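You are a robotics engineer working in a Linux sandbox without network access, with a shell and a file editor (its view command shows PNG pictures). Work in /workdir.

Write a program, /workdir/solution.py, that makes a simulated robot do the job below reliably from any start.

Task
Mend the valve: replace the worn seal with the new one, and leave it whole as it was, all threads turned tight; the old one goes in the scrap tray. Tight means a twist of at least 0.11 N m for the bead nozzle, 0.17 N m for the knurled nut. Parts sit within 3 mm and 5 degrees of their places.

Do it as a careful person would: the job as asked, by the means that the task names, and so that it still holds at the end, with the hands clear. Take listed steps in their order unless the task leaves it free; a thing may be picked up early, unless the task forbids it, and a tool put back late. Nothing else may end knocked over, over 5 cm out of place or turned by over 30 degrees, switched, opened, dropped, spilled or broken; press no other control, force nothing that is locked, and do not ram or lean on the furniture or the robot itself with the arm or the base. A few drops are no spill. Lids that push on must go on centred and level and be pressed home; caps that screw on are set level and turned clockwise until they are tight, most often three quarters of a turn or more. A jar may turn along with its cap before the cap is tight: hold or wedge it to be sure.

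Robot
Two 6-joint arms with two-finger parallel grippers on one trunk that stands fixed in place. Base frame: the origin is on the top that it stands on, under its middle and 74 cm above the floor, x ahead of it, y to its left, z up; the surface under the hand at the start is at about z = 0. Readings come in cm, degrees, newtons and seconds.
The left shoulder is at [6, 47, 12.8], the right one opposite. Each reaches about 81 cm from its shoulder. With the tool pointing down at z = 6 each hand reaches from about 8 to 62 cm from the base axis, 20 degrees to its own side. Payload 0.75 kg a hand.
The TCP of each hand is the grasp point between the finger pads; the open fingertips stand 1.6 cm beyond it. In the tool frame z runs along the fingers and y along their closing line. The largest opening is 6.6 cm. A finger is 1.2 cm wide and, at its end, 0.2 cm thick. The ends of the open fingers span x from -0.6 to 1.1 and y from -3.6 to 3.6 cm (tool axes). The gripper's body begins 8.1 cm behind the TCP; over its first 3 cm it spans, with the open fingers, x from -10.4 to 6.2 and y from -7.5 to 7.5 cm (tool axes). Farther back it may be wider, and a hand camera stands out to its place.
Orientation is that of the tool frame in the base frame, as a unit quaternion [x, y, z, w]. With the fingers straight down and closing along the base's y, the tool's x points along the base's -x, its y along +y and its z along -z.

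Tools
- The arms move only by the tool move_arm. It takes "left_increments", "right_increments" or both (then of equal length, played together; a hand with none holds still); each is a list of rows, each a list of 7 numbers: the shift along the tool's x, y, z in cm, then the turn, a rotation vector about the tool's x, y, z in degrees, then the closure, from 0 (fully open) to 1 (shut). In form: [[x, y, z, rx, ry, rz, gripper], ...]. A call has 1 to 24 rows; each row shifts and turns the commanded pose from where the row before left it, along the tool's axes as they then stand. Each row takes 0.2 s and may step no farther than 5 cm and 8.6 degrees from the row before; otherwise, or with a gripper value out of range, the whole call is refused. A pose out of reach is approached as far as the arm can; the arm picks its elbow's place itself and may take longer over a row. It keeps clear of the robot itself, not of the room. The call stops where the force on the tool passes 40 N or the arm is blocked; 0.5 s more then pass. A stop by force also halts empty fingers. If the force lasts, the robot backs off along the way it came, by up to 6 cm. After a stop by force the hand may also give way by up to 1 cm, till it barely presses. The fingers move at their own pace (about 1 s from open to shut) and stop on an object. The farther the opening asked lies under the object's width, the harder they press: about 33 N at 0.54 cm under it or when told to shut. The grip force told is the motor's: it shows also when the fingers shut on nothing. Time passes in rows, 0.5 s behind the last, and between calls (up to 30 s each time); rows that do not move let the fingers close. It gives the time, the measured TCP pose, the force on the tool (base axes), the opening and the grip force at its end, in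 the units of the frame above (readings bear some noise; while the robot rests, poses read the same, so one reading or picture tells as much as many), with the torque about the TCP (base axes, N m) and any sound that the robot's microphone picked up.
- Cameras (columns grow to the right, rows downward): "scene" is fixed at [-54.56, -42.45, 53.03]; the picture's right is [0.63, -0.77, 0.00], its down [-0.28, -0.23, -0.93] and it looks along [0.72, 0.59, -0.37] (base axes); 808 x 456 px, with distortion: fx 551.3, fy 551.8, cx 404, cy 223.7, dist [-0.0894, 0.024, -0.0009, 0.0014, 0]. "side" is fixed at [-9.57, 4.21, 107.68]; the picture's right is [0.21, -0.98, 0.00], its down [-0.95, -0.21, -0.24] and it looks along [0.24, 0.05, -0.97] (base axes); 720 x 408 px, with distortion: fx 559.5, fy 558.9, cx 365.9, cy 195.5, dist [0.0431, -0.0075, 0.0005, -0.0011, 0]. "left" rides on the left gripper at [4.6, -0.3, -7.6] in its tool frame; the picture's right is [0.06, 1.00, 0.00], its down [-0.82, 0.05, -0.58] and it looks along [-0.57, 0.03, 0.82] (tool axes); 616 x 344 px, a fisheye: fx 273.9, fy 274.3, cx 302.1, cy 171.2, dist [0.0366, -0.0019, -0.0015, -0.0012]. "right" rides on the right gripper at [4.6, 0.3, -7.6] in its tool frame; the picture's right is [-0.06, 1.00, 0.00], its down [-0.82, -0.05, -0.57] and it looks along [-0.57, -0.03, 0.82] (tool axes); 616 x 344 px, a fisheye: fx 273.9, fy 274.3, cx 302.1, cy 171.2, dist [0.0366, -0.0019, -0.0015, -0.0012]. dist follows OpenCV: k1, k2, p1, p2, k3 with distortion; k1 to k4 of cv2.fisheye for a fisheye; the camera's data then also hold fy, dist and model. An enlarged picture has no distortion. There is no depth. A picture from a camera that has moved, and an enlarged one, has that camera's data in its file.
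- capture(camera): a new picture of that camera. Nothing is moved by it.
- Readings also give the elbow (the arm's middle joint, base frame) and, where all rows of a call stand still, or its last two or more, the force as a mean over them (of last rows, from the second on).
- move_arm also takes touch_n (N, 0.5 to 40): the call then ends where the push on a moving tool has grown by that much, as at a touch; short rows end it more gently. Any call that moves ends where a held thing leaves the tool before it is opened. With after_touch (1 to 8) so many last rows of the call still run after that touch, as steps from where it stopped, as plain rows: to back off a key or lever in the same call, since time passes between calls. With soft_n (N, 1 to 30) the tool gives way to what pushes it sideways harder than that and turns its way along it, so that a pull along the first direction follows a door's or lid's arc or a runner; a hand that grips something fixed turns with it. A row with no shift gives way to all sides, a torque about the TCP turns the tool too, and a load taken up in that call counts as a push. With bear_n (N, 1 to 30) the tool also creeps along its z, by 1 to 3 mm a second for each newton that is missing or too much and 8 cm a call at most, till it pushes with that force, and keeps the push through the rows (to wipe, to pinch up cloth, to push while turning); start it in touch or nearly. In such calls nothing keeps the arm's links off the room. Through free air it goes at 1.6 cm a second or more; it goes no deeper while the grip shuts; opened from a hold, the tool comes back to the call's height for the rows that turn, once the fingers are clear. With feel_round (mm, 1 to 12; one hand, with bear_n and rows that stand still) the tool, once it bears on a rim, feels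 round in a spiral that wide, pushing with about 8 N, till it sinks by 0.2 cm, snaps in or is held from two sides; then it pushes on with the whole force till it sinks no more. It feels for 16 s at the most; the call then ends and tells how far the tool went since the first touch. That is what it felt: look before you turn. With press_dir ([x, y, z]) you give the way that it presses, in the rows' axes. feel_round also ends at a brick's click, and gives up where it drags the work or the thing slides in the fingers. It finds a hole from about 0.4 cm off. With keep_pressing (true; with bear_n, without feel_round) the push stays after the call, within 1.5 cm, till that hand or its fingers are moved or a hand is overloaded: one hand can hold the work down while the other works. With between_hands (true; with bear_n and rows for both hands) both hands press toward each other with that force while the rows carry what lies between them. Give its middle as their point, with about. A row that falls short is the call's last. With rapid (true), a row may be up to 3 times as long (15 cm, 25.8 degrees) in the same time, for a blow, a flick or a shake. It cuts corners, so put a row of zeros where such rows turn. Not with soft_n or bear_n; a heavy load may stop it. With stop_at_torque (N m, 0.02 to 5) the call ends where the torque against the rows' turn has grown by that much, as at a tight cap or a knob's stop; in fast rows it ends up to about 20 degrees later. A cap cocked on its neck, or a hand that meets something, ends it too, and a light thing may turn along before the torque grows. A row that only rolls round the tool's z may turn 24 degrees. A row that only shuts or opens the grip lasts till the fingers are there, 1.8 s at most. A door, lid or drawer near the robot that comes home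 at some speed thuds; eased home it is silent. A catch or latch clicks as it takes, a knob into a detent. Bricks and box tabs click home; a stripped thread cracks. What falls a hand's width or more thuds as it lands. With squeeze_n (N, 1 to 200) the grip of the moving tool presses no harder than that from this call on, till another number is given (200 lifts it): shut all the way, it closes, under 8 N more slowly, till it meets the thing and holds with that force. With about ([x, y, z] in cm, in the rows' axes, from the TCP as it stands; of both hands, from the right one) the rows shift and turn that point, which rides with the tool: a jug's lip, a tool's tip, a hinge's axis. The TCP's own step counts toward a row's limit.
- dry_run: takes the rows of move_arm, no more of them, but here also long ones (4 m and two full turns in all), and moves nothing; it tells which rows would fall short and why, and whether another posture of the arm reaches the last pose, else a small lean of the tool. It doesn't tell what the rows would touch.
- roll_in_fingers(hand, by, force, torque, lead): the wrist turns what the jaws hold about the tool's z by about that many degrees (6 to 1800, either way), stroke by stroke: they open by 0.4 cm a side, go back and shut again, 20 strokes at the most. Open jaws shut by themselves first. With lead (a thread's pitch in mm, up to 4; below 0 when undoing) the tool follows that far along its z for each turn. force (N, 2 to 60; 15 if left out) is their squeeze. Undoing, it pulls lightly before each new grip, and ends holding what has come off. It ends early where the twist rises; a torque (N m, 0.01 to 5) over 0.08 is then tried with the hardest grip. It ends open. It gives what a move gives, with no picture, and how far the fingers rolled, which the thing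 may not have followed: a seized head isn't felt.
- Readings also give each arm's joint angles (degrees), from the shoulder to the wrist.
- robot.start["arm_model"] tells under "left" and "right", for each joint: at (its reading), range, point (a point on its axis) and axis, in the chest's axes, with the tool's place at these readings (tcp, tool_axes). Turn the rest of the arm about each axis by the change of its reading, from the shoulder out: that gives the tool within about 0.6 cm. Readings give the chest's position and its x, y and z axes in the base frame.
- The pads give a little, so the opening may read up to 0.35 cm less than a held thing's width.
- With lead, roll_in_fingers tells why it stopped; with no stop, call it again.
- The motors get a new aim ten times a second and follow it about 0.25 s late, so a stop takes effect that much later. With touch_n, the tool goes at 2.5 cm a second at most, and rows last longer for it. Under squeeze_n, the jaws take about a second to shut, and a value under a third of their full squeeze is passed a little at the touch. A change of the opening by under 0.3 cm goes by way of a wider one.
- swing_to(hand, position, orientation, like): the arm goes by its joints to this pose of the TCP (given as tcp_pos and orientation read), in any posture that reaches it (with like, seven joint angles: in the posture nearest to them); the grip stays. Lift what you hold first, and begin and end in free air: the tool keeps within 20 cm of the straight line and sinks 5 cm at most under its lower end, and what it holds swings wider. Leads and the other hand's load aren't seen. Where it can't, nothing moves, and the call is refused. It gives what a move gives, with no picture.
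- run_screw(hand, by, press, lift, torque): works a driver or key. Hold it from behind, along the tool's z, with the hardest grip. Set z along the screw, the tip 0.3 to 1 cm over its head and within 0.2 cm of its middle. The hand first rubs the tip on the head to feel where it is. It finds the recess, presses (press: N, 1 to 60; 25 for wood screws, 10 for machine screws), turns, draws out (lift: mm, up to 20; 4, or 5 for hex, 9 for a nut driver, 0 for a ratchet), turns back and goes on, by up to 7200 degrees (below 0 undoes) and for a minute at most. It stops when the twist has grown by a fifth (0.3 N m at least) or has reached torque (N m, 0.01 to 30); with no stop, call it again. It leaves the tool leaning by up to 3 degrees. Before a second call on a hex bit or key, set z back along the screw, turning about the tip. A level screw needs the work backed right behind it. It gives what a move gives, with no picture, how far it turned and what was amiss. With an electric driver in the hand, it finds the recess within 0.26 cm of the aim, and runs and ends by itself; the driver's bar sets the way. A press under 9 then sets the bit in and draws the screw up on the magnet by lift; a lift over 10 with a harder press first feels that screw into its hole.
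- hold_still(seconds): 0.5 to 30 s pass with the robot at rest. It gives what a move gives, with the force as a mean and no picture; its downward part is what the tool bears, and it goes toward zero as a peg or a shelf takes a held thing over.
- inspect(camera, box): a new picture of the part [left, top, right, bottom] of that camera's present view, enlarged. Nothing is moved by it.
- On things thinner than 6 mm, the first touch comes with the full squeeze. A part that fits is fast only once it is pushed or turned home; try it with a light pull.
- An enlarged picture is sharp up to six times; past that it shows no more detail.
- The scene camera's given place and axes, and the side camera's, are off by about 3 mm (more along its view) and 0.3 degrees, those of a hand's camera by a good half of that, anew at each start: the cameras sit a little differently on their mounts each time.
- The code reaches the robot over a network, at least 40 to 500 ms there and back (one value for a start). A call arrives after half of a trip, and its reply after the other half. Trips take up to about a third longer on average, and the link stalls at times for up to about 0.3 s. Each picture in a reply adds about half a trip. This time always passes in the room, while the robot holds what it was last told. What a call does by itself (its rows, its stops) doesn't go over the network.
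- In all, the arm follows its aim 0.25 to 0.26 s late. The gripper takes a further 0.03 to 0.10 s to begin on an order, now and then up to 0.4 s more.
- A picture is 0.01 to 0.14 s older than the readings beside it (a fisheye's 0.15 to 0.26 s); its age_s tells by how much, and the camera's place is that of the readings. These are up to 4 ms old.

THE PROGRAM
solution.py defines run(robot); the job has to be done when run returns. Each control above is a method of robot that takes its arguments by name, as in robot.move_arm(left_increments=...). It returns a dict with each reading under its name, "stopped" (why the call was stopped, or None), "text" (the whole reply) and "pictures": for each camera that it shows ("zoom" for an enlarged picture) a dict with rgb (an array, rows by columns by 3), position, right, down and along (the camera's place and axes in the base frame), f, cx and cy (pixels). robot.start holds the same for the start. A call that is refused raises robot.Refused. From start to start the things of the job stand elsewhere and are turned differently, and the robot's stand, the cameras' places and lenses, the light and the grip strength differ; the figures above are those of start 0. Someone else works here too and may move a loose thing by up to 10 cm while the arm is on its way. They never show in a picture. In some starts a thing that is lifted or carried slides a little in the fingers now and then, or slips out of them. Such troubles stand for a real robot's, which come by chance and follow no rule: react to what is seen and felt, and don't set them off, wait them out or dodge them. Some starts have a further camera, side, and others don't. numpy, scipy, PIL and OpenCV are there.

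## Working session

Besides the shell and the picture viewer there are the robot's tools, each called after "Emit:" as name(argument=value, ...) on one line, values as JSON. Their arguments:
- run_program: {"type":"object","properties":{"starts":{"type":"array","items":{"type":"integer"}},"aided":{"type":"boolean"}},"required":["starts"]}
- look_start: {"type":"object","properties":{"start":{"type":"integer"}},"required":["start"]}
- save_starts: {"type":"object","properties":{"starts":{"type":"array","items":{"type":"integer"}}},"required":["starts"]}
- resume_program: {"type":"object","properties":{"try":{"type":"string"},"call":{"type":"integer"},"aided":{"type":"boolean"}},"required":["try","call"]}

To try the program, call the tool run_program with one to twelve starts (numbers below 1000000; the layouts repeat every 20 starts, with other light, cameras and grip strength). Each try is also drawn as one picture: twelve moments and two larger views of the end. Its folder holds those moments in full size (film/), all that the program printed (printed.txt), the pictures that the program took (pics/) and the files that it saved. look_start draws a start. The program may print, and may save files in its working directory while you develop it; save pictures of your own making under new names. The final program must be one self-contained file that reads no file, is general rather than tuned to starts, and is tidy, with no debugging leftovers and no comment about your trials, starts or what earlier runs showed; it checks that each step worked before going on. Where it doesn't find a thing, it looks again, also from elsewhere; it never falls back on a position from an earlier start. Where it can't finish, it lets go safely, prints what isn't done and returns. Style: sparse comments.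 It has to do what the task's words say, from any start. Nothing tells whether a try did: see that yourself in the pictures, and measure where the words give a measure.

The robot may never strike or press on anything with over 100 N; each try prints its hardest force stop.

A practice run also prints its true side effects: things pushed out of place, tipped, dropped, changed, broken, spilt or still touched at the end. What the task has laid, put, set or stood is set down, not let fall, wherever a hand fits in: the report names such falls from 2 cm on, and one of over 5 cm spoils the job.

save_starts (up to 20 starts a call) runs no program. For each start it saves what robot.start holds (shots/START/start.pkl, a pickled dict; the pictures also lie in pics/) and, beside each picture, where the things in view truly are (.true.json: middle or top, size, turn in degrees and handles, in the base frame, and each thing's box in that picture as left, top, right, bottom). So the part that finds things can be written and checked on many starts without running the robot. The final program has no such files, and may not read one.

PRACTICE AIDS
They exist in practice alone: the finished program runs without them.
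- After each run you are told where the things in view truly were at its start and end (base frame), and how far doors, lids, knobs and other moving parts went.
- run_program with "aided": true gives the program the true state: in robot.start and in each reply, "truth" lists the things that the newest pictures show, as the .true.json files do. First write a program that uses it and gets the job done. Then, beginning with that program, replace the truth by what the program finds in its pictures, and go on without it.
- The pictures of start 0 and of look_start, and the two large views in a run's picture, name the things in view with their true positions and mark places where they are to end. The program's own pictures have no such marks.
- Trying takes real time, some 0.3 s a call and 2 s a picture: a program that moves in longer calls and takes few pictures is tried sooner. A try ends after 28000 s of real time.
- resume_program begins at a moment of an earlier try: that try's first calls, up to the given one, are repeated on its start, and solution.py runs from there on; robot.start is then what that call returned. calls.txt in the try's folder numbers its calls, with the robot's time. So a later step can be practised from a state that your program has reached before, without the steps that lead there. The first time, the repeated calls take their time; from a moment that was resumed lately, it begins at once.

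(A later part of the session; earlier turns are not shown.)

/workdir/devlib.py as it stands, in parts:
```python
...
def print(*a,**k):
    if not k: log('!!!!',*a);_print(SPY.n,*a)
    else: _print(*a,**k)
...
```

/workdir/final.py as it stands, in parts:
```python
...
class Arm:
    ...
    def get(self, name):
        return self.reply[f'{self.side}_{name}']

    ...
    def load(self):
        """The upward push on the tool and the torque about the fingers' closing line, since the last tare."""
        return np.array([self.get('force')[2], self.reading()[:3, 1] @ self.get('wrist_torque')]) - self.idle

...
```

Emit:
run_program(starts=[40,41,42,43,44,45,46,47,48,49])

```text
start 40: the program ran to its end; ended at 1771 s after 1012 calls; force stops 0; side effects: none; picture: runs/039_start40/film.png
truly, at the start (base frame, cm): seal middle [17.2, -24.7, 1.0], turned -110.0 degrees; valve housing middle [15.2, 0.0, 8.6], turned -90.0 degrees; nozzle plate middle [16.0, 0.0, 11.6], turned -90.0 degrees; bead nozzle middle [16.0, 0.0, 14.5], turned -90.0 degrees; knurled nut middle [16.0, 4.6, 13.0], turned -90.0 degrees; knurled nut middle [16.0, -4.6, 13.0], turned -90.0 degrees; scrap tray top [7.5, 33.0, 0.4], turned -90.0 degrees; leaflet middle [45.8, 0.5, 13.3], turned -100.0 degrees; scrap tray middle [7.5, 33.0, 1.3], turned -90.0 degrees
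truly, at the end (base frame, cm): seal middle [16.0, 0.0, 8.0], turned -109.0 degrees; valve housing middle [15.1, -0.1, 8.6], turned -90.0 degrees; nozzle plate middle [16.0, 0.0, 11.5], turned -90.0 degrees; bead nozzle middle [16.0, 0.0, 14.5], turned -90.0 degrees; knurled nut middle [16.0, 4.6, 13.0], turned -109.0 degrees; knurled nut middle [16.0, -4.6, 13.0], turned -89.0 degrees; worn seal middle [8.5, 28.7, 1.4], turned -90.0 degrees; scrap tray top [7.5, 33.0, 0.4], turned -90.0 degrees; scrap tray middle [7.5, 33.0, 1.3], turned -90.0 degrees
Trouble: the knurled nut slipped out of the fingers.
Trouble: the right arm has no free way.
The knurled nut bears a twist of 0.24 N m.
The knurled nut bears a twist of 0.25 N m.
The bead nozzle bears a twist of 0.30 N m.
The valve is mended.

start 41: the program ran to its end; ended at 1433 s after 941 calls; force stops 0; side effects: none; picture: runs/039_start41/film.png
truly, at the start (base frame, cm): seal middle [22.7, -23.5, 1.0], turned 150.0 degrees; valve housing middle [25.2, -10.0, 8.6], turned -90.0 degrees; nozzle plate middle [26.0, -10.0, 11.6], turned -90.0 degrees; bead nozzle middle [26.0, -10.0, 14.5], turned -90.0 degrees; knurled nut middle [26.0, -5.4, 13.0], turned -90.0 degrees; knurled nut middle [26.0, -14.6, 13.0], turned -90.0 degrees; scrap tray top [17.5, 23.0, 0.4], turned -90.0 degrees; leaflet middle [51.0, -7.8, 13.3], turned -74.0 degrees; scrap tray middle [17.5, 23.0, 1.3], turned -90.0 degrees
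truly, at the end (base frame, cm): seal middle [26.0, -10.0, 8.0], turned 136.0 degrees; valve housing middle [25.3, -10.0, 8.6], turned -90.0 degrees; nozzle plate middle [26.0, -10.1, 11.5], turned -90.0 degrees; bead nozzle middle [26.0, -10.1, 14.5], turned -90.0 degrees; knurled nut middle [26.0, -5.4, 13.0], turned -120.0 degrees; knurled nut middle [26.0, -14.6, 13.0], turned -105.0 degrees; worn seal middle [17.5, 22.9, 1.4], turned -98.0 degrees; scrap tray top [17.5, 23.0, 0.4], turned -90.0 degrees; scrap tray middle [17.5, 23.0, 1.3], turned -90.0 degrees
The knurled nut bears a twist of 0.26 N m.
The knurled nut bears a twist of 0.26 N m.
The bead nozzle bears a twist of 0.33 N m.
The valve is mended.

start 42: the program ran to its end; ended at 1632 s after 1026 calls; force stops 0; side effects: none; picture: runs/039_start42/film.png
truly, at the start (base frame, cm): seal middle [16.6, -5.9, 1.0], turned 158.0 degrees; valve housing middle [25.2, 0.0, 8.6], turned -90.0 degrees; nozzle plate middle [26.0, 0.0, 11.6], turned -90.0 degrees; bead nozzle middle [26.0, 0.0, 14.5], turned -90.0 degrees; knurled nut middle [26.0, 4.6, 13.0], turned -90.0 degrees; knurled nut middle [26.0, -4.6, 13.0], turned -90.0 degrees; scrap tray top [17.5, 33.0, 0.4], turned -90.0 degrees; leaflet middle [51.2, 3.7, 13.3], turned -74.0 degrees; scrap tray middle [17.5, 33.0, 1.3], turned -90.0 degrees
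truly, at the end (base frame, cm): seal middle [26.0, 0.0, 8.0], turned 98.0 degrees; valve housing middle [25.1, -0.1, 8.6], turned -90.0 degrees; nozzle plate middle [26.0, 0.0, 11.5], turned -90.0 degrees; bead nozzle middle [26.0, 0.0, 14.5], turned -90.0 degrees; knurled nut middle [26.0, 4.6, 13.0], turned -111.0 degrees; knurled nut middle [26.0, -4.6, 13.0], turned -136.0 degrees; worn seal middle [18.7, 31.9, 1.4], turned -75.0 degrees; scrap tray top [17.5, 33.0, 0.4], turned -90.0 degrees; scrap tray middle [17.5, 33.0, 1.3], turned -90.0 degrees
Trouble: the knurled nut does not lie as it did.
The knurled nut bears a twist of 0.26 N m.
The knurled nut bears a twist of 0.24 N m.
The bead nozzle bears a twist of 0.29 N m.
The valve is mended.

start 43: the program ran to its end; ended at 1650 s after 994 calls; force stops 0; side effects: none; picture: runs/039_start43/film.png
truly, at the start (base frame, cm): seal middle [15.9, -26.7, 1.0], turned 97.0 degrees; valve housing middle [30.2, -10.0, 8.6], turned -90.0 degrees; nozzle plate middle [31.0, -10.0, 11.6], turned -90.0 degrees; bead nozzle middle [31.0, -10.0, 14.5], turned -90.0 degrees; knurled nut middle [31.0, -5.4, 13.0], turned -90.0 degrees; knurled nut middle [31.0, -14.6, 13.0], turned -90.0 degrees; scrap tray top [22.5, 23.0, 0.4], turned -90.0 degrees; scrap tray middle [22.5, 23.0, 1.3], turned -90.0 degrees
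truly, at the end (base frame, cm): seal middle [31.0, -10.0, 8.0], turned 101.0 degrees; valve housing middle [30.1, -10.1, 8.6], turned -90.0 degrees; nozzle plate middle [31.0, -9.9, 11.5], turned -90.0 degrees; bead nozzle middle [31.0, -9.9, 14.5], turned -90.0 degrees; knurled nut middle [31.0, -5.4, 13.0], turned -121.0 degrees; knurled nut middle [31.0, -14.6, 13.0], turned -121.0 degrees; worn seal middle [22.8, 23.0, 1.4], turned -95.0 degrees; scrap tray top [22.5, 23.0, 0.4], turned -90.0 degrees; scrap tray middle [22.5, 23.0, 1.3], turned -90.0 degrees
The knurled nut bears a twist of 0.05 N m.
The knurled nut bears a twist of 0.26 N m.
The knurled nut bears a twist of 0.27 N m.
The bead nozzle bears a twist of 0.25 N m.
The valve is mended.

start 44: the program ran to its end; ended at 1591 s after 988 calls; force stops 0; side effects: none; picture: runs/039_start44/film.png
truly, at the start (base frame, cm): seal middle [32.2, -15.2, 1.0], turned 131.0 degrees; valve housing middle [25.2, 5.0, 8.6], turned -90.0 degrees; nozzle plate middle [26.0, 5.0, 11.6], turned -90.0 degrees; bead nozzle middle [26.0, 5.0, 14.5], turned -90.0 degrees; knurled nut middle [26.0, 9.6, 13.0], turned -90.0 degrees; knurled nut middle [26.0, 0.4, 13.0], turned -90.0 degrees; scrap tray top [17.5, 38.0, 0.4], turned -90.0 degrees; scrap tray middle [17.5, 38.0, 1.3], turned -90.0 degrees; leaflet middle [55.5, -2.3, 13.3], turned -78.0 degrees
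truly, at the end (base frame, cm): seal middle [26.0, 5.0, 8.0], turned 130.0 degrees; valve housing middle [25.1, 5.0, 8.6], turned -90.0 degrees; nozzle plate middle [26.0, 4.9, 11.5], turned -90.0 degrees; bead nozzle middle [26.0, 4.9, 14.5], turned -90.0 degrees; knurled nut middle [26.0, 9.6, 13.0], turned 103.0 degrees; knurled nut middle [26.0, 0.4, 13.0], turned -167.0 degrees; worn seal middle [19.1, 35.4, 1.4], turned 0.0 degrees; scrap tray top [17.5, 38.0, 0.4], turned -90.0 degrees; scrap tray middle [17.5, 38.0, 1.3], turned -90.0 degrees
Trouble: the knurled nut does not lie as it did.
The knurled nut bears a twist of 0.24 N m.
The knurled nut bears a twist of 0.30 N m.
The bead nozzle bears a twist of 0.34 N m.
The valve is mended.

start 45: the program ran to its end; ended at 1359 s after 924 calls; force stops 0; side effects: none; picture: runs/039_start45/film.png
truly, at the start (base frame, cm): seal middle [27.0, -24.7, 1.0], turned 143.0 degrees; valve housing middle [30.2, -10.0, 8.6], turned -90.0 degrees; nozzle plate middle [31.0, -10.0, 11.6], turned -90.0 degrees; bead nozzle middle [31.0, -10.0, 14.5], turned -90.0 degrees; knurled nut middle [31.0, -5.4, 13.0], turned -90.0 degrees; knurled nut middle [31.0, -14.6, 13.0], turned -90.0 degrees; scrap tray top [22.5, 23.0, 0.4], turned -90.0 degrees; leaflet middle [59.7, -23.1, 13.3], turned -87.0 degrees; scrap tray middle [22.5, 23.0, 1.3], turned -90.0 degrees
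truly, at the end (base frame, cm): seal middle [31.0, -10.0, 8.0], turned 127.0 degrees; valve housing middle [30.2, -10.1, 8.6], turned -90.0 degrees; nozzle plate middle [31.0, -10.1, 11.5], turned -90.0 degrees; bead nozzle middle [31.0, -10.1, 14.5], turned -90.0 degrees; knurled nut middle [31.0, -5.4, 13.0], turned -124.0 degrees; knurled nut middle [31.0, -14.6, 13.0], turned -119.0 degrees; worn seal middle [22.7, 23.1, 1.4], turned -88.0 degrees; scrap tray top [22.5, 23.0, 0.4], turned -90.0 degrees; scrap tray middle [22.5, 23.0, 1.3], turned -90.0 degrees; leaflet middle [59.7, -23.1, 13.3], turned -87.0 degrees
The knurled nut bears a twist of 0.25 N m.
The knurled nut bears a twist of 0.25 N m.
The bead nozzle bears a twist of 0.27 N m.
The valve is mended.

start 46: the program ran to its end; ended at 1520 s after 908 calls; force stops 0; side effects: none; picture: runs/039_start46/film.png
truly, at the start (base frame, cm): seal middle [17.8, 7.3, 1.0], turned 51.0 degrees; valve housing middle [30.2, 5.0, 8.6], turned -90.0 degrees; nozzle plate middle [31.0, 5.0, 11.6], turned -90.0 degrees; bead nozzle middle [31.0, 5.0, 14.5], turned -90.0 degrees; knurled nut middle [31.0, 9.6, 13.0], turned -90.0 degrees; knurled nut middle [31.0, 0.4, 13.0], turned -90.0 degrees; scrap tray top [22.5, 38.0, 0.4], turned -90.0 degrees; scrap tray middle [22.5, 38.0, 1.3], turned -90.0 degrees; leaflet middle [52.3, 16.4, 13.3], turned -96.0 degrees
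truly, at the end (base frame, cm): seal middle [31.0, 5.0, 8.0], turned 51.0 degrees; valve housing middle [30.2, 5.0, 8.6], turned -90.0 degrees; nozzle plate middle [31.0, 5.0, 11.5], turned -90.0 degrees; bead nozzle middle [31.0, 5.0, 14.5], turned -90.0 degrees; knurled nut middle [31.0, 9.6, 13.0], turned -140.0 degrees; knurled nut middle [31.0, 0.4, 13.0], turned -123.0 degrees; worn seal middle [22.6, 37.9, 1.4], turned -75.0 degrees; scrap tray top [22.5, 38.0, 0.4], turned -90.0 degrees; scrap tray middle [22.5, 38.0, 1.3], turned -90.0 degrees; leaflet middle [52.3, 16.4, 13.3], turned -96.0 degrees
The knurled nut bears a twist of 0.25 N m.
The knurled nut bears a twist of 0.35 N m.
The bead nozzle bears a twist of 0.31 N m.
The valve is mended.

start 47: the program ran to its end; ended at 1453 s after 931 calls; force stops 0; side effects: none; picture: runs/039_start47/film.png
truly, at the start (base frame, cm): seal middle [21.9, -29.1, 1.0], turned -120.0 degrees; valve housing middle [25.2, -5.0, 8.6], turned -90.0 degrees; nozzle plate middle [26.0, -5.0, 11.6], turned -90.0 degrees; bead nozzle middle [26.0, -5.0, 14.5], turned -90.0 degrees; knurled nut middle [26.0, -0.4, 13.0], turned -90.0 degrees; knurled nut middle [26.0, -9.6, 13.0], turned -90.0 degrees; scrap tray top [17.5, 28.0, 0.4], turned -90.0 degrees; leaflet middle [49.7, -6.6, 13.3], turned -106.0 degrees; scrap tray middle [17.5, 28.0, 1.3], turned -90.0 degrees
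truly, at the end (base frame, cm): seal middle [26.0, -5.0, 8.0], turned -121.0 degrees; valve housing middle [25.2, -5.0, 8.6], turned -90.0 degrees; nozzle plate middle [25.9, -5.0, 11.5], turned -90.0 degrees; bead nozzle middle [25.9, -5.0, 14.5], turned -90.0 degrees; knurled nut middle [26.0, -0.4, 13.0], turned -142.0 degrees; knurled nut middle [26.0, -9.6, 13.0], turned -131.0 degrees; worn seal middle [17.6, 28.2, 1.4], turned -108.0 degrees; scrap tray top [17.5, 28.0, 0.4], turned -90.0 degrees; scrap tray middle [17.5, 28.0, 1.3], turned -90.0 degrees
The knurled nut bears a twist of 0.25 N m.
The knurled nut bears a twist of 0.28 N m.
The bead nozzle bears a twist of 0.28 N m.
The valve is mended.

start 48: the program ran to its end; ended at 1524 s after 900 calls; force stops 0; side effects: none; picture: runs/039_start48/film.png
truly, at the start (base frame, cm): seal middle [32.9, -1.3, 1.0], turned 82.0 degrees; valve housing middle [25.2, 5.0, 8.6], turned -90.0 degrees; nozzle plate middle [26.0, 5.0, 11.6], turned -90.0 degrees; bead nozzle middle [26.0, 5.0, 14.5], turned -90.0 degrees; knurled nut middle [26.0, 9.6, 13.0], turned -90.0 degrees; knurled nut middle [26.0, 0.4, 13.0], turned -90.0 degrees; scrap tray top [17.5, 38.0, 0.4], turned -90.0 degrees; scrap tray middle [17.5, 38.0, 1.3], turned -90.0 degrees; leaflet middle [51.7, 9.2, 13.3], turned -101.0 degrees
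truly, at the end (base frame, cm): seal middle [26.0, 5.0, 8.0], turned -23.0 degrees; valve housing middle [25.2, 5.1, 8.6], turned -90.0 degrees; nozzle plate middle [26.0, 4.9, 11.5], turned -90.0 degrees; bead nozzle middle [26.0, 4.9, 14.5], turned -90.0 degrees; knurled nut middle [26.0, 9.6, 13.0], turned -126.0 degrees; knurled nut middle [26.0, 0.4, 13.0], turned -128.0 degrees; worn seal middle [19.1, 35.5, 1.4], turned -60.0 degrees; scrap tray top [17.5, 38.0, 0.4], turned -90.0 degrees; scrap tray middle [17.5, 38.0, 1.3], turned -90.0 degrees
The knurled nut bears a twist of 0.25 N m.
The knurled nut bears a twist of 0.24 N m.
The bead nozzle bears a twist of 0.29 N m.
The valve is mended.

start 49: the program ran to its end; ended at 2065 s after 961 calls; force stops 0; side effects: av nut1 on the floor; picture: runs/039_start49/film.png
truly, at the start (base frame, cm): seal middle [22.3, -23.8, 1.0], turned 19.0 degrees; valve housing middle [25.2, -5.0, 8.6], turned -90.0 degrees; nozzle plate middle [26.0, -5.0, 11.6], turned -90.0 degrees; bead nozzle middle [26.0, -5.0, 14.5], turned -90.0 degrees; knurled nut middle [26.0, -0.4, 13.0], turned -90.0 degrees; knurled nut middle [26.0, -9.6, 13.0], turned -90.0 degrees; scrap tray top [17.5, 28.0, 0.4], turned -90.0 degrees; leaflet middle [46.2, -10.1, 13.3], turned -97.0 degrees; scrap tray middle [17.5, 28.0, 1.3], turned -90.0 degrees
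truly, at the end (base frame, cm): seal middle [22.3, -23.8, 1.0], turned 19.0 degrees; valve housing middle [25.2, -5.0, 8.6], turned -90.0 degrees; needle seat middle [26.0, -5.0, 10.2], turned -90.0 degrees; nozzle plate middle [6.9, -10.1, 2.0], turned 4.0 degrees; bead nozzle middle [7.1, -13.0, 2.0], turned 4.0 degrees; knurled nut middle [29.2, -20.0, 1.0], turned -136.0 degrees; knurled nut middle [-1.3, -79.1, -72.8], turned 93.0 degrees; scrap tray top [17.5, 28.0, 0.4], turned -90.0 degrees; scrap tray middle [17.5, 28.0, 1.3], turned -90.0 degrees; leaflet middle [46.2, -10.1, 13.3], turned -97.0 degrees
Trouble: the knurled nut slipped out of the fingers.
Trouble: the nozzle plate slipped out of the fingers.
Trouble: the nozzle plate is nowhere to be seen.
Trouble: the nozzle plate is nowhere to be seen.
Trouble: the nozzle plate is nowhere to be seen.
Trouble: the nozzle plate is nowhere to be seen.
Trouble: the nozzle plate is nowhere to be seen.
Trouble: the nozzle plate is nowhere to be seen.
Trouble: the nozzle plate is nowhere to be seen.
Not done: take off the nozzle plate, take off the needle seat, take off the valve housing, take off the worn seal, lay out the parts, fit the new seal, fit the valve housing, fit the needle seat, fit the nozzle plate, screw on the knurled nut, screw on the knurled nut, tighten the bead nozzle, scrap the worn seal.
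```

```bash
cd /workdir && grep -n "left the tool" runs/039_start49/calls.txt | cut -c1-400; head -c 600 runs/039_start49/calls.txt; echo; ls runs/039_start49; grep -n "left the tool" runs/0*/calls.txt | cut -c1-260
```

```text
1 0.2 s capture
2 0.9 s capture
3 8.8 s move_arm
4 9.9 s move_arm
5 12.6 s move_arm
6 14.1 s hold_still
7 14.4 s inspect
8 21.2 s hold_still
9 21.6 s inspect
10 22.2 s capture
11 22.8 s capture
12 26.2 s move_arm
13 27.6 s hold_still
14 27.9 s inspect
15 32.8 s move_arm
16 34.2 s hold_still
17 34.6 s inspect
18 38.3 s move_arm
19 39.8 s hold_still
20 40.1 s inspect
21 45.8 s move_arm
22 46.9 s move_arm
23 51.6 s move_arm
24 53.1 s hold_still
25 53.5 s inspect
26 60.7 s move_arm
27 62.1 s hold_still
28 62.5 s inspect
29 66.9 s move_arm
30 68.3 s hold_still
31 68.6 s inspect
32 71.7 s move_arm
3
calls.txt
film
film.png
pics
printed.txt
solution.py
```

View /workdir/runs/039_start49/film.png

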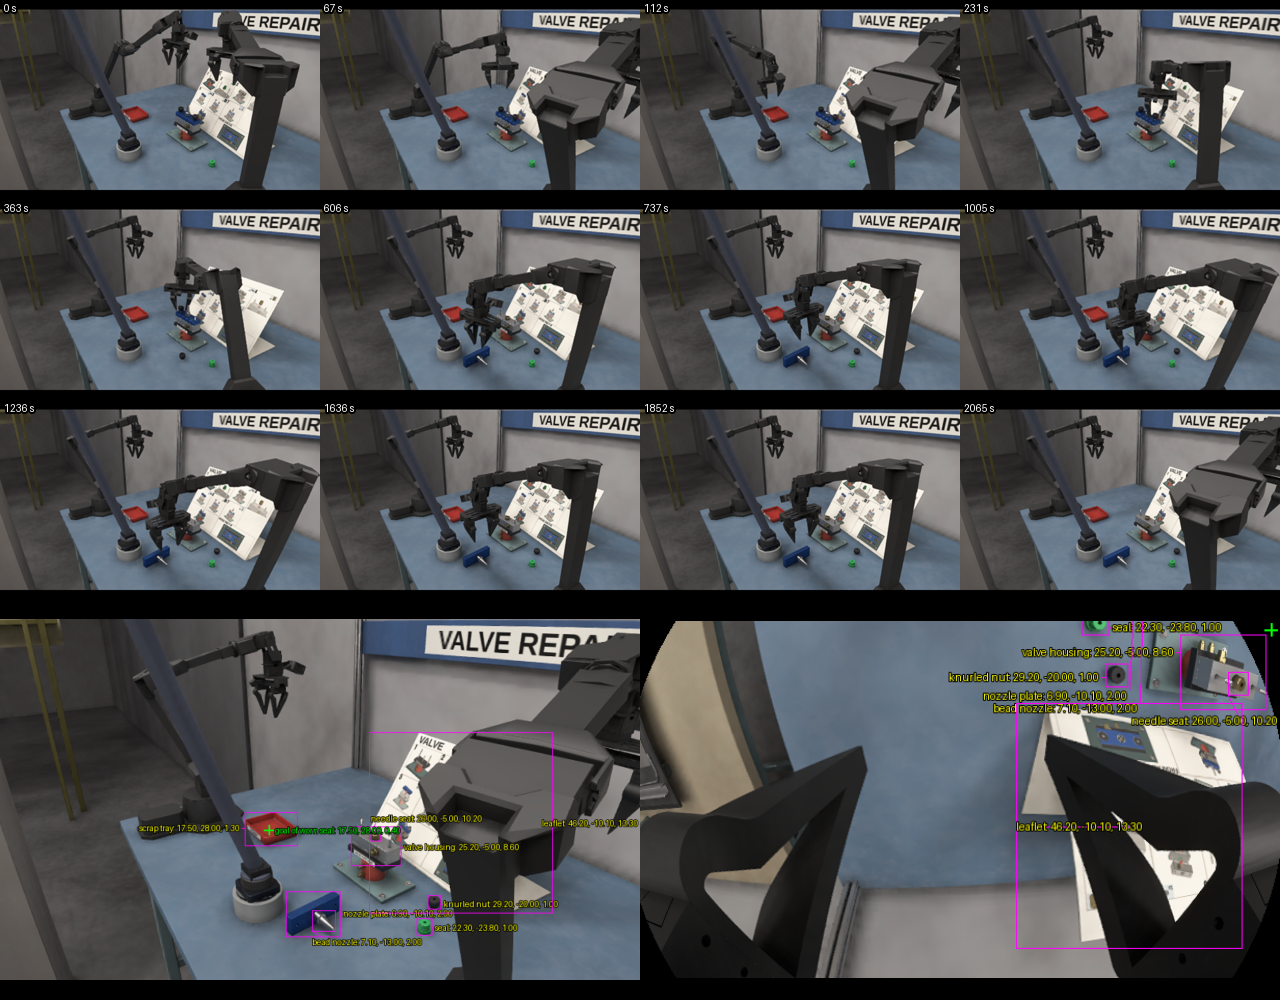

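View /workdir/runs/039_start40/film.png

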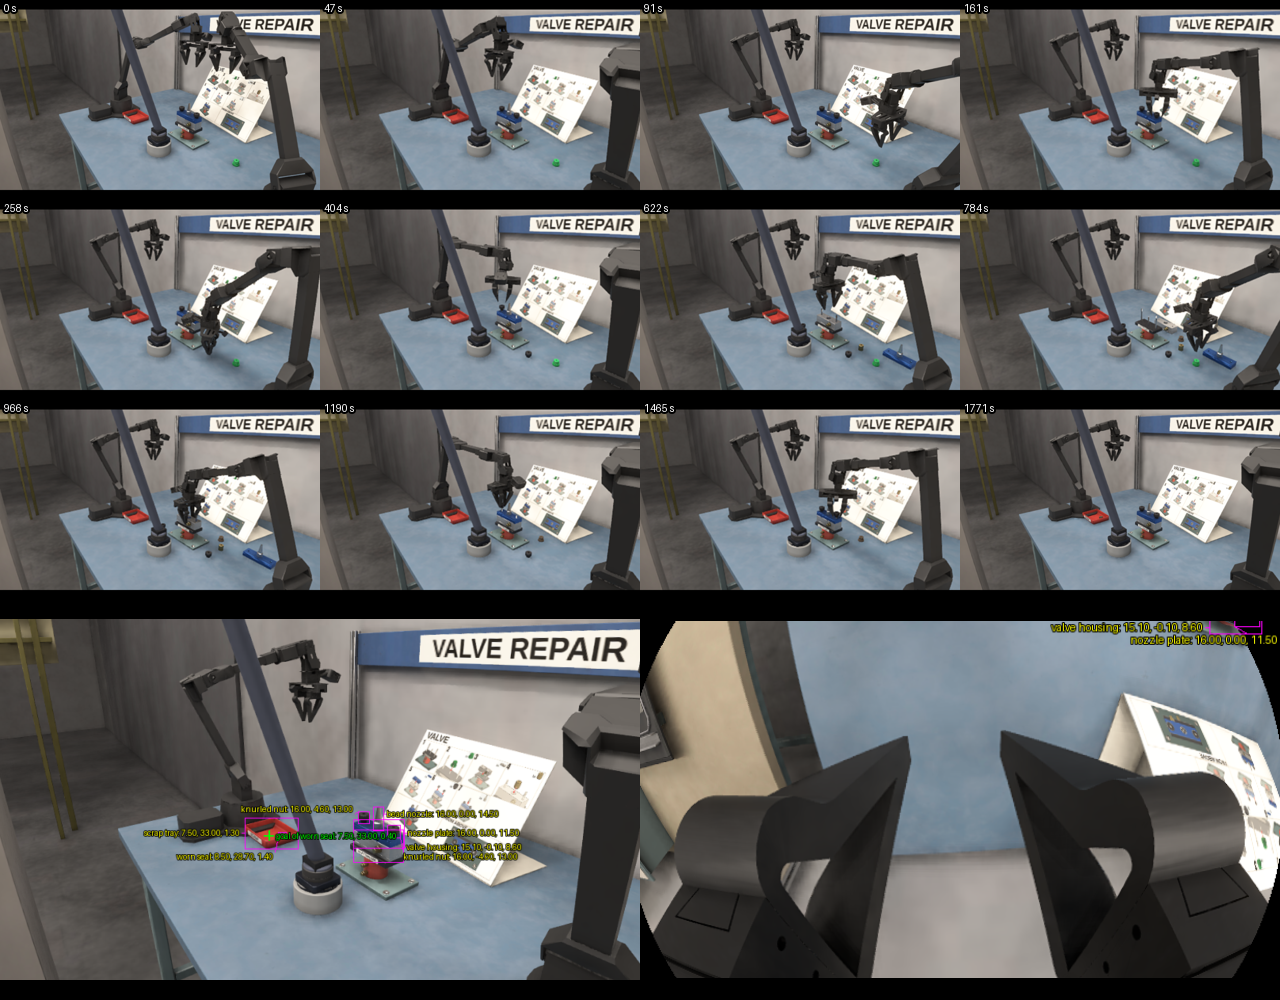

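```bash
cd /workdir && python3 - <<'E'
import json,glob,numpy as np,os
for run,a,b in (('039_start49',170,420),):
    T={int(l.split()[0]):float(l.split()[1]) for l in open(f'runs/{run}/calls.txt') if l[0].isdigit()}
    for f in sorted(glob.glob(f'runs/{run}/pics/*_zoom.json')):
        n=int(os.path.basename(f).split('_')[0])
        if n<300: print(n,T.get(n),np.round(json.load(open(f))['position'],1),end=' | ')
E
```

```text
9 21.6 [16.7 -5.2 37.2] | 12 26.2 [16.7 -5.1 37.2] | 17 34.6 [ 21.  -10.9  32.1] | 22 46.9 [ 31.2 -11.5  31.5] | 26 60.7 [ 26.  -12.4  29.8] | 33 73.2 [15.1  7.1 37.2] | 37 80.7 [20.5  6.  32.1] | 41 90.4 [27.6  5.7 31.1] | 45 96.6 [23.8  4.  30.3] | 53 117.9 [ 21.  -31.3  24.7] | 56 124.9 [ 21.8 -30.9  19.9] | 64 136.2 [16.  37.2 24.1] | 68 150.7 [16.4 34.4 19.1] | 76 175.1 [ 22.6 -12.5  27. ] | 140 301.2 [ 14.2 -18.5  14.3] | 155 349.1 [ 14.1 -18.5  15.6] | 163 377.8 [22.7 -3.5 27. ] | 221 482.2 [25.9 -5.5 27.6] | 225 489.1 [22.7 -3.5 27.3] | 245 521.0 [ 26.5 -23.8  14.4] | 261 547.5 [ 26.4 -24.   15.3] | 267 558.0 [25.8 -9.8 25.6] | 293 605.6 [ 11.6 -25.3  24.7] | 297 617.3 [ 10.1 -16.2  20.3] | 
```

```bash
cd /workdir && for r in runs/038_start*; do echo $r; grep "TESTDROP.*long\|arm was stopped" $r/log.txt | cut -c1-80; python3 - $r <<'E'
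import sys,glob,pickle,numpy as np
fs=sorted(glob.glob(sys.argv[1]+'/v*.pkl'));seen={}
for f in fs:
    d=pickle.load(open(f,'rb'))
    for t in d['truth']:
        if t['name'] in('nozzle plate','valve housing') and 'centre' in t: seen[t['name']]=((np.array(t['centre'])-d['V']).round(1).tolist(),t['yaw'],t['tilt'],f[-8:-4])
print('   ',seen)
E
done; ls runs/038_start7/ck*; sed -n 1,3p runs/039_start49/calls.txt; grep -n "^2[6-9][0-9] " runs/039_start49/calls.txt | cut -d: -f2 | tr '\n' ';'
```

```text
runs/038_start0
 550 1223.9 !!!! Trouble: the right arm was stopped.
    {'valve housing': ([8.4, -28.3, 1.6], -90.0, 0, '0784'), 'nozzle plate': ([-7.5, -18.1, 1.4], -90.0, 0, '0784')}
runs/038_start1
 409  837.0 TESTDROP valve housing long
 468  957.5 !!!! Trouble: the right arm was stopped.
    {'valve housing': ([4.0, 2.2, 8.6], -21.0, 3, '1269'), 'nozzle plate': ([4.6, -19.5, 1.4], -90.0, 0, '1269')}
runs/038_start10
 114  240.2 !!!! Trouble: the right arm was stopped.
 231  467.6 TESTDROP nozzle plate long
    {'valve housing': ([-0.8, 0.0, 8.6], -90.0, 0, '0997'), 'nozzle plate': ([18.7, -1.0, 2.0], -86.0, 108, '0997')}
runs/038_start12
    {'valve housing': ([13.1, -17.8, 1.6], -90.0, 0, '0682'), 'nozzle plate': ([-20.6, -11.1, 1.4], -90.0, 0, '0682')}
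runs/038_start2
    {'valve housing': ([-18.6, -16.7, 1.6], -90.0, 0, '0654'), 'nozzle plate': ([-7.3, -18.1, 1.4], -90.0, 0, '0654')}
runs/038_start4
    {'valve housing': ([-0.8, 0.0, 8.6], -90.0, 0, '0261'), 'nozzle plate': ([0.0, 0.0, 11.6], -90.0, 0, '0261')}
runs/038_start6
 192  434.9 TESTDROP nozzle plate long
    {'valve housing': ([-12.6, -10.5, 1.6], -90.0, 0, '0701'), 'nozzle plate': ([-14.9, 15.0, 1.4], -90.0, 0, '0701')}
runs/038_start7
 111  211.4 !!!! Trouble: the right arm was stopped.
 397  657.0 TESTDROP valve housing long
    {'valve housing': ([-16.8, 2.6, 4.1], 0.0, 28, '0571'), 'nozzle plate': ([-18.3, -15.0, 1.4], -90.0, 0, '0571')}
runs/038_start7/ck00_call0.pkl
runs/038_start7/ck01_call20.pkl
runs/038_start7/ck02_call50.pkl
runs/038_start7/ck03_call164.pkl
runs/038_start7/ck04_call231.pkl
runs/038_start7/ck05_call274.pkl
runs/038_start7/ck06_call361.pkl
1 0.2 s capture
2 0.9 s capture
3 8.8 s move_arm
260 546.1 s move_arm;261 547.5 s hold_still;262 547.9 s inspect;263 551.0 s move_arm;264 552.5 s hold_still;265 553.0 s inspect;266 556.5 s move_arm;267 558.0 s hold_still;268 558.4 s inspect;269 561.3 s move_arm;270 562.8 s hold_still;271 563.2 s inspect;272 566.7 s move_arm;273 568.1 s hold_still;274 568.5 s inspect;275 571.4 s move_arm;276 572.8 s hold_still;277 573.2 s inspect;278 577.0 s move_arm;279 578.4 s hold_still;280 578.8 s inspect;281 583.0 s move_arm;282 584.4 s hold_still;283 584.8 s inspect;284 588.0 s move_arm;285 589.4 s hold_still;286 589.8 s inspect;287 593.3 s move_arm;288 594.7 s hold_still;289 595.1 s inspect;290 600.9 s move_arm;291 602.3 s hold_still;292 602.7 s inspect;293 605.6 s move_arm;294 607.1 s hold_still;295 607.5 s inspect;296 615.9 s move_arm;297 617.3 s hold_still;298 617.7 s inspect;299 622.7 s move_arm;
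```

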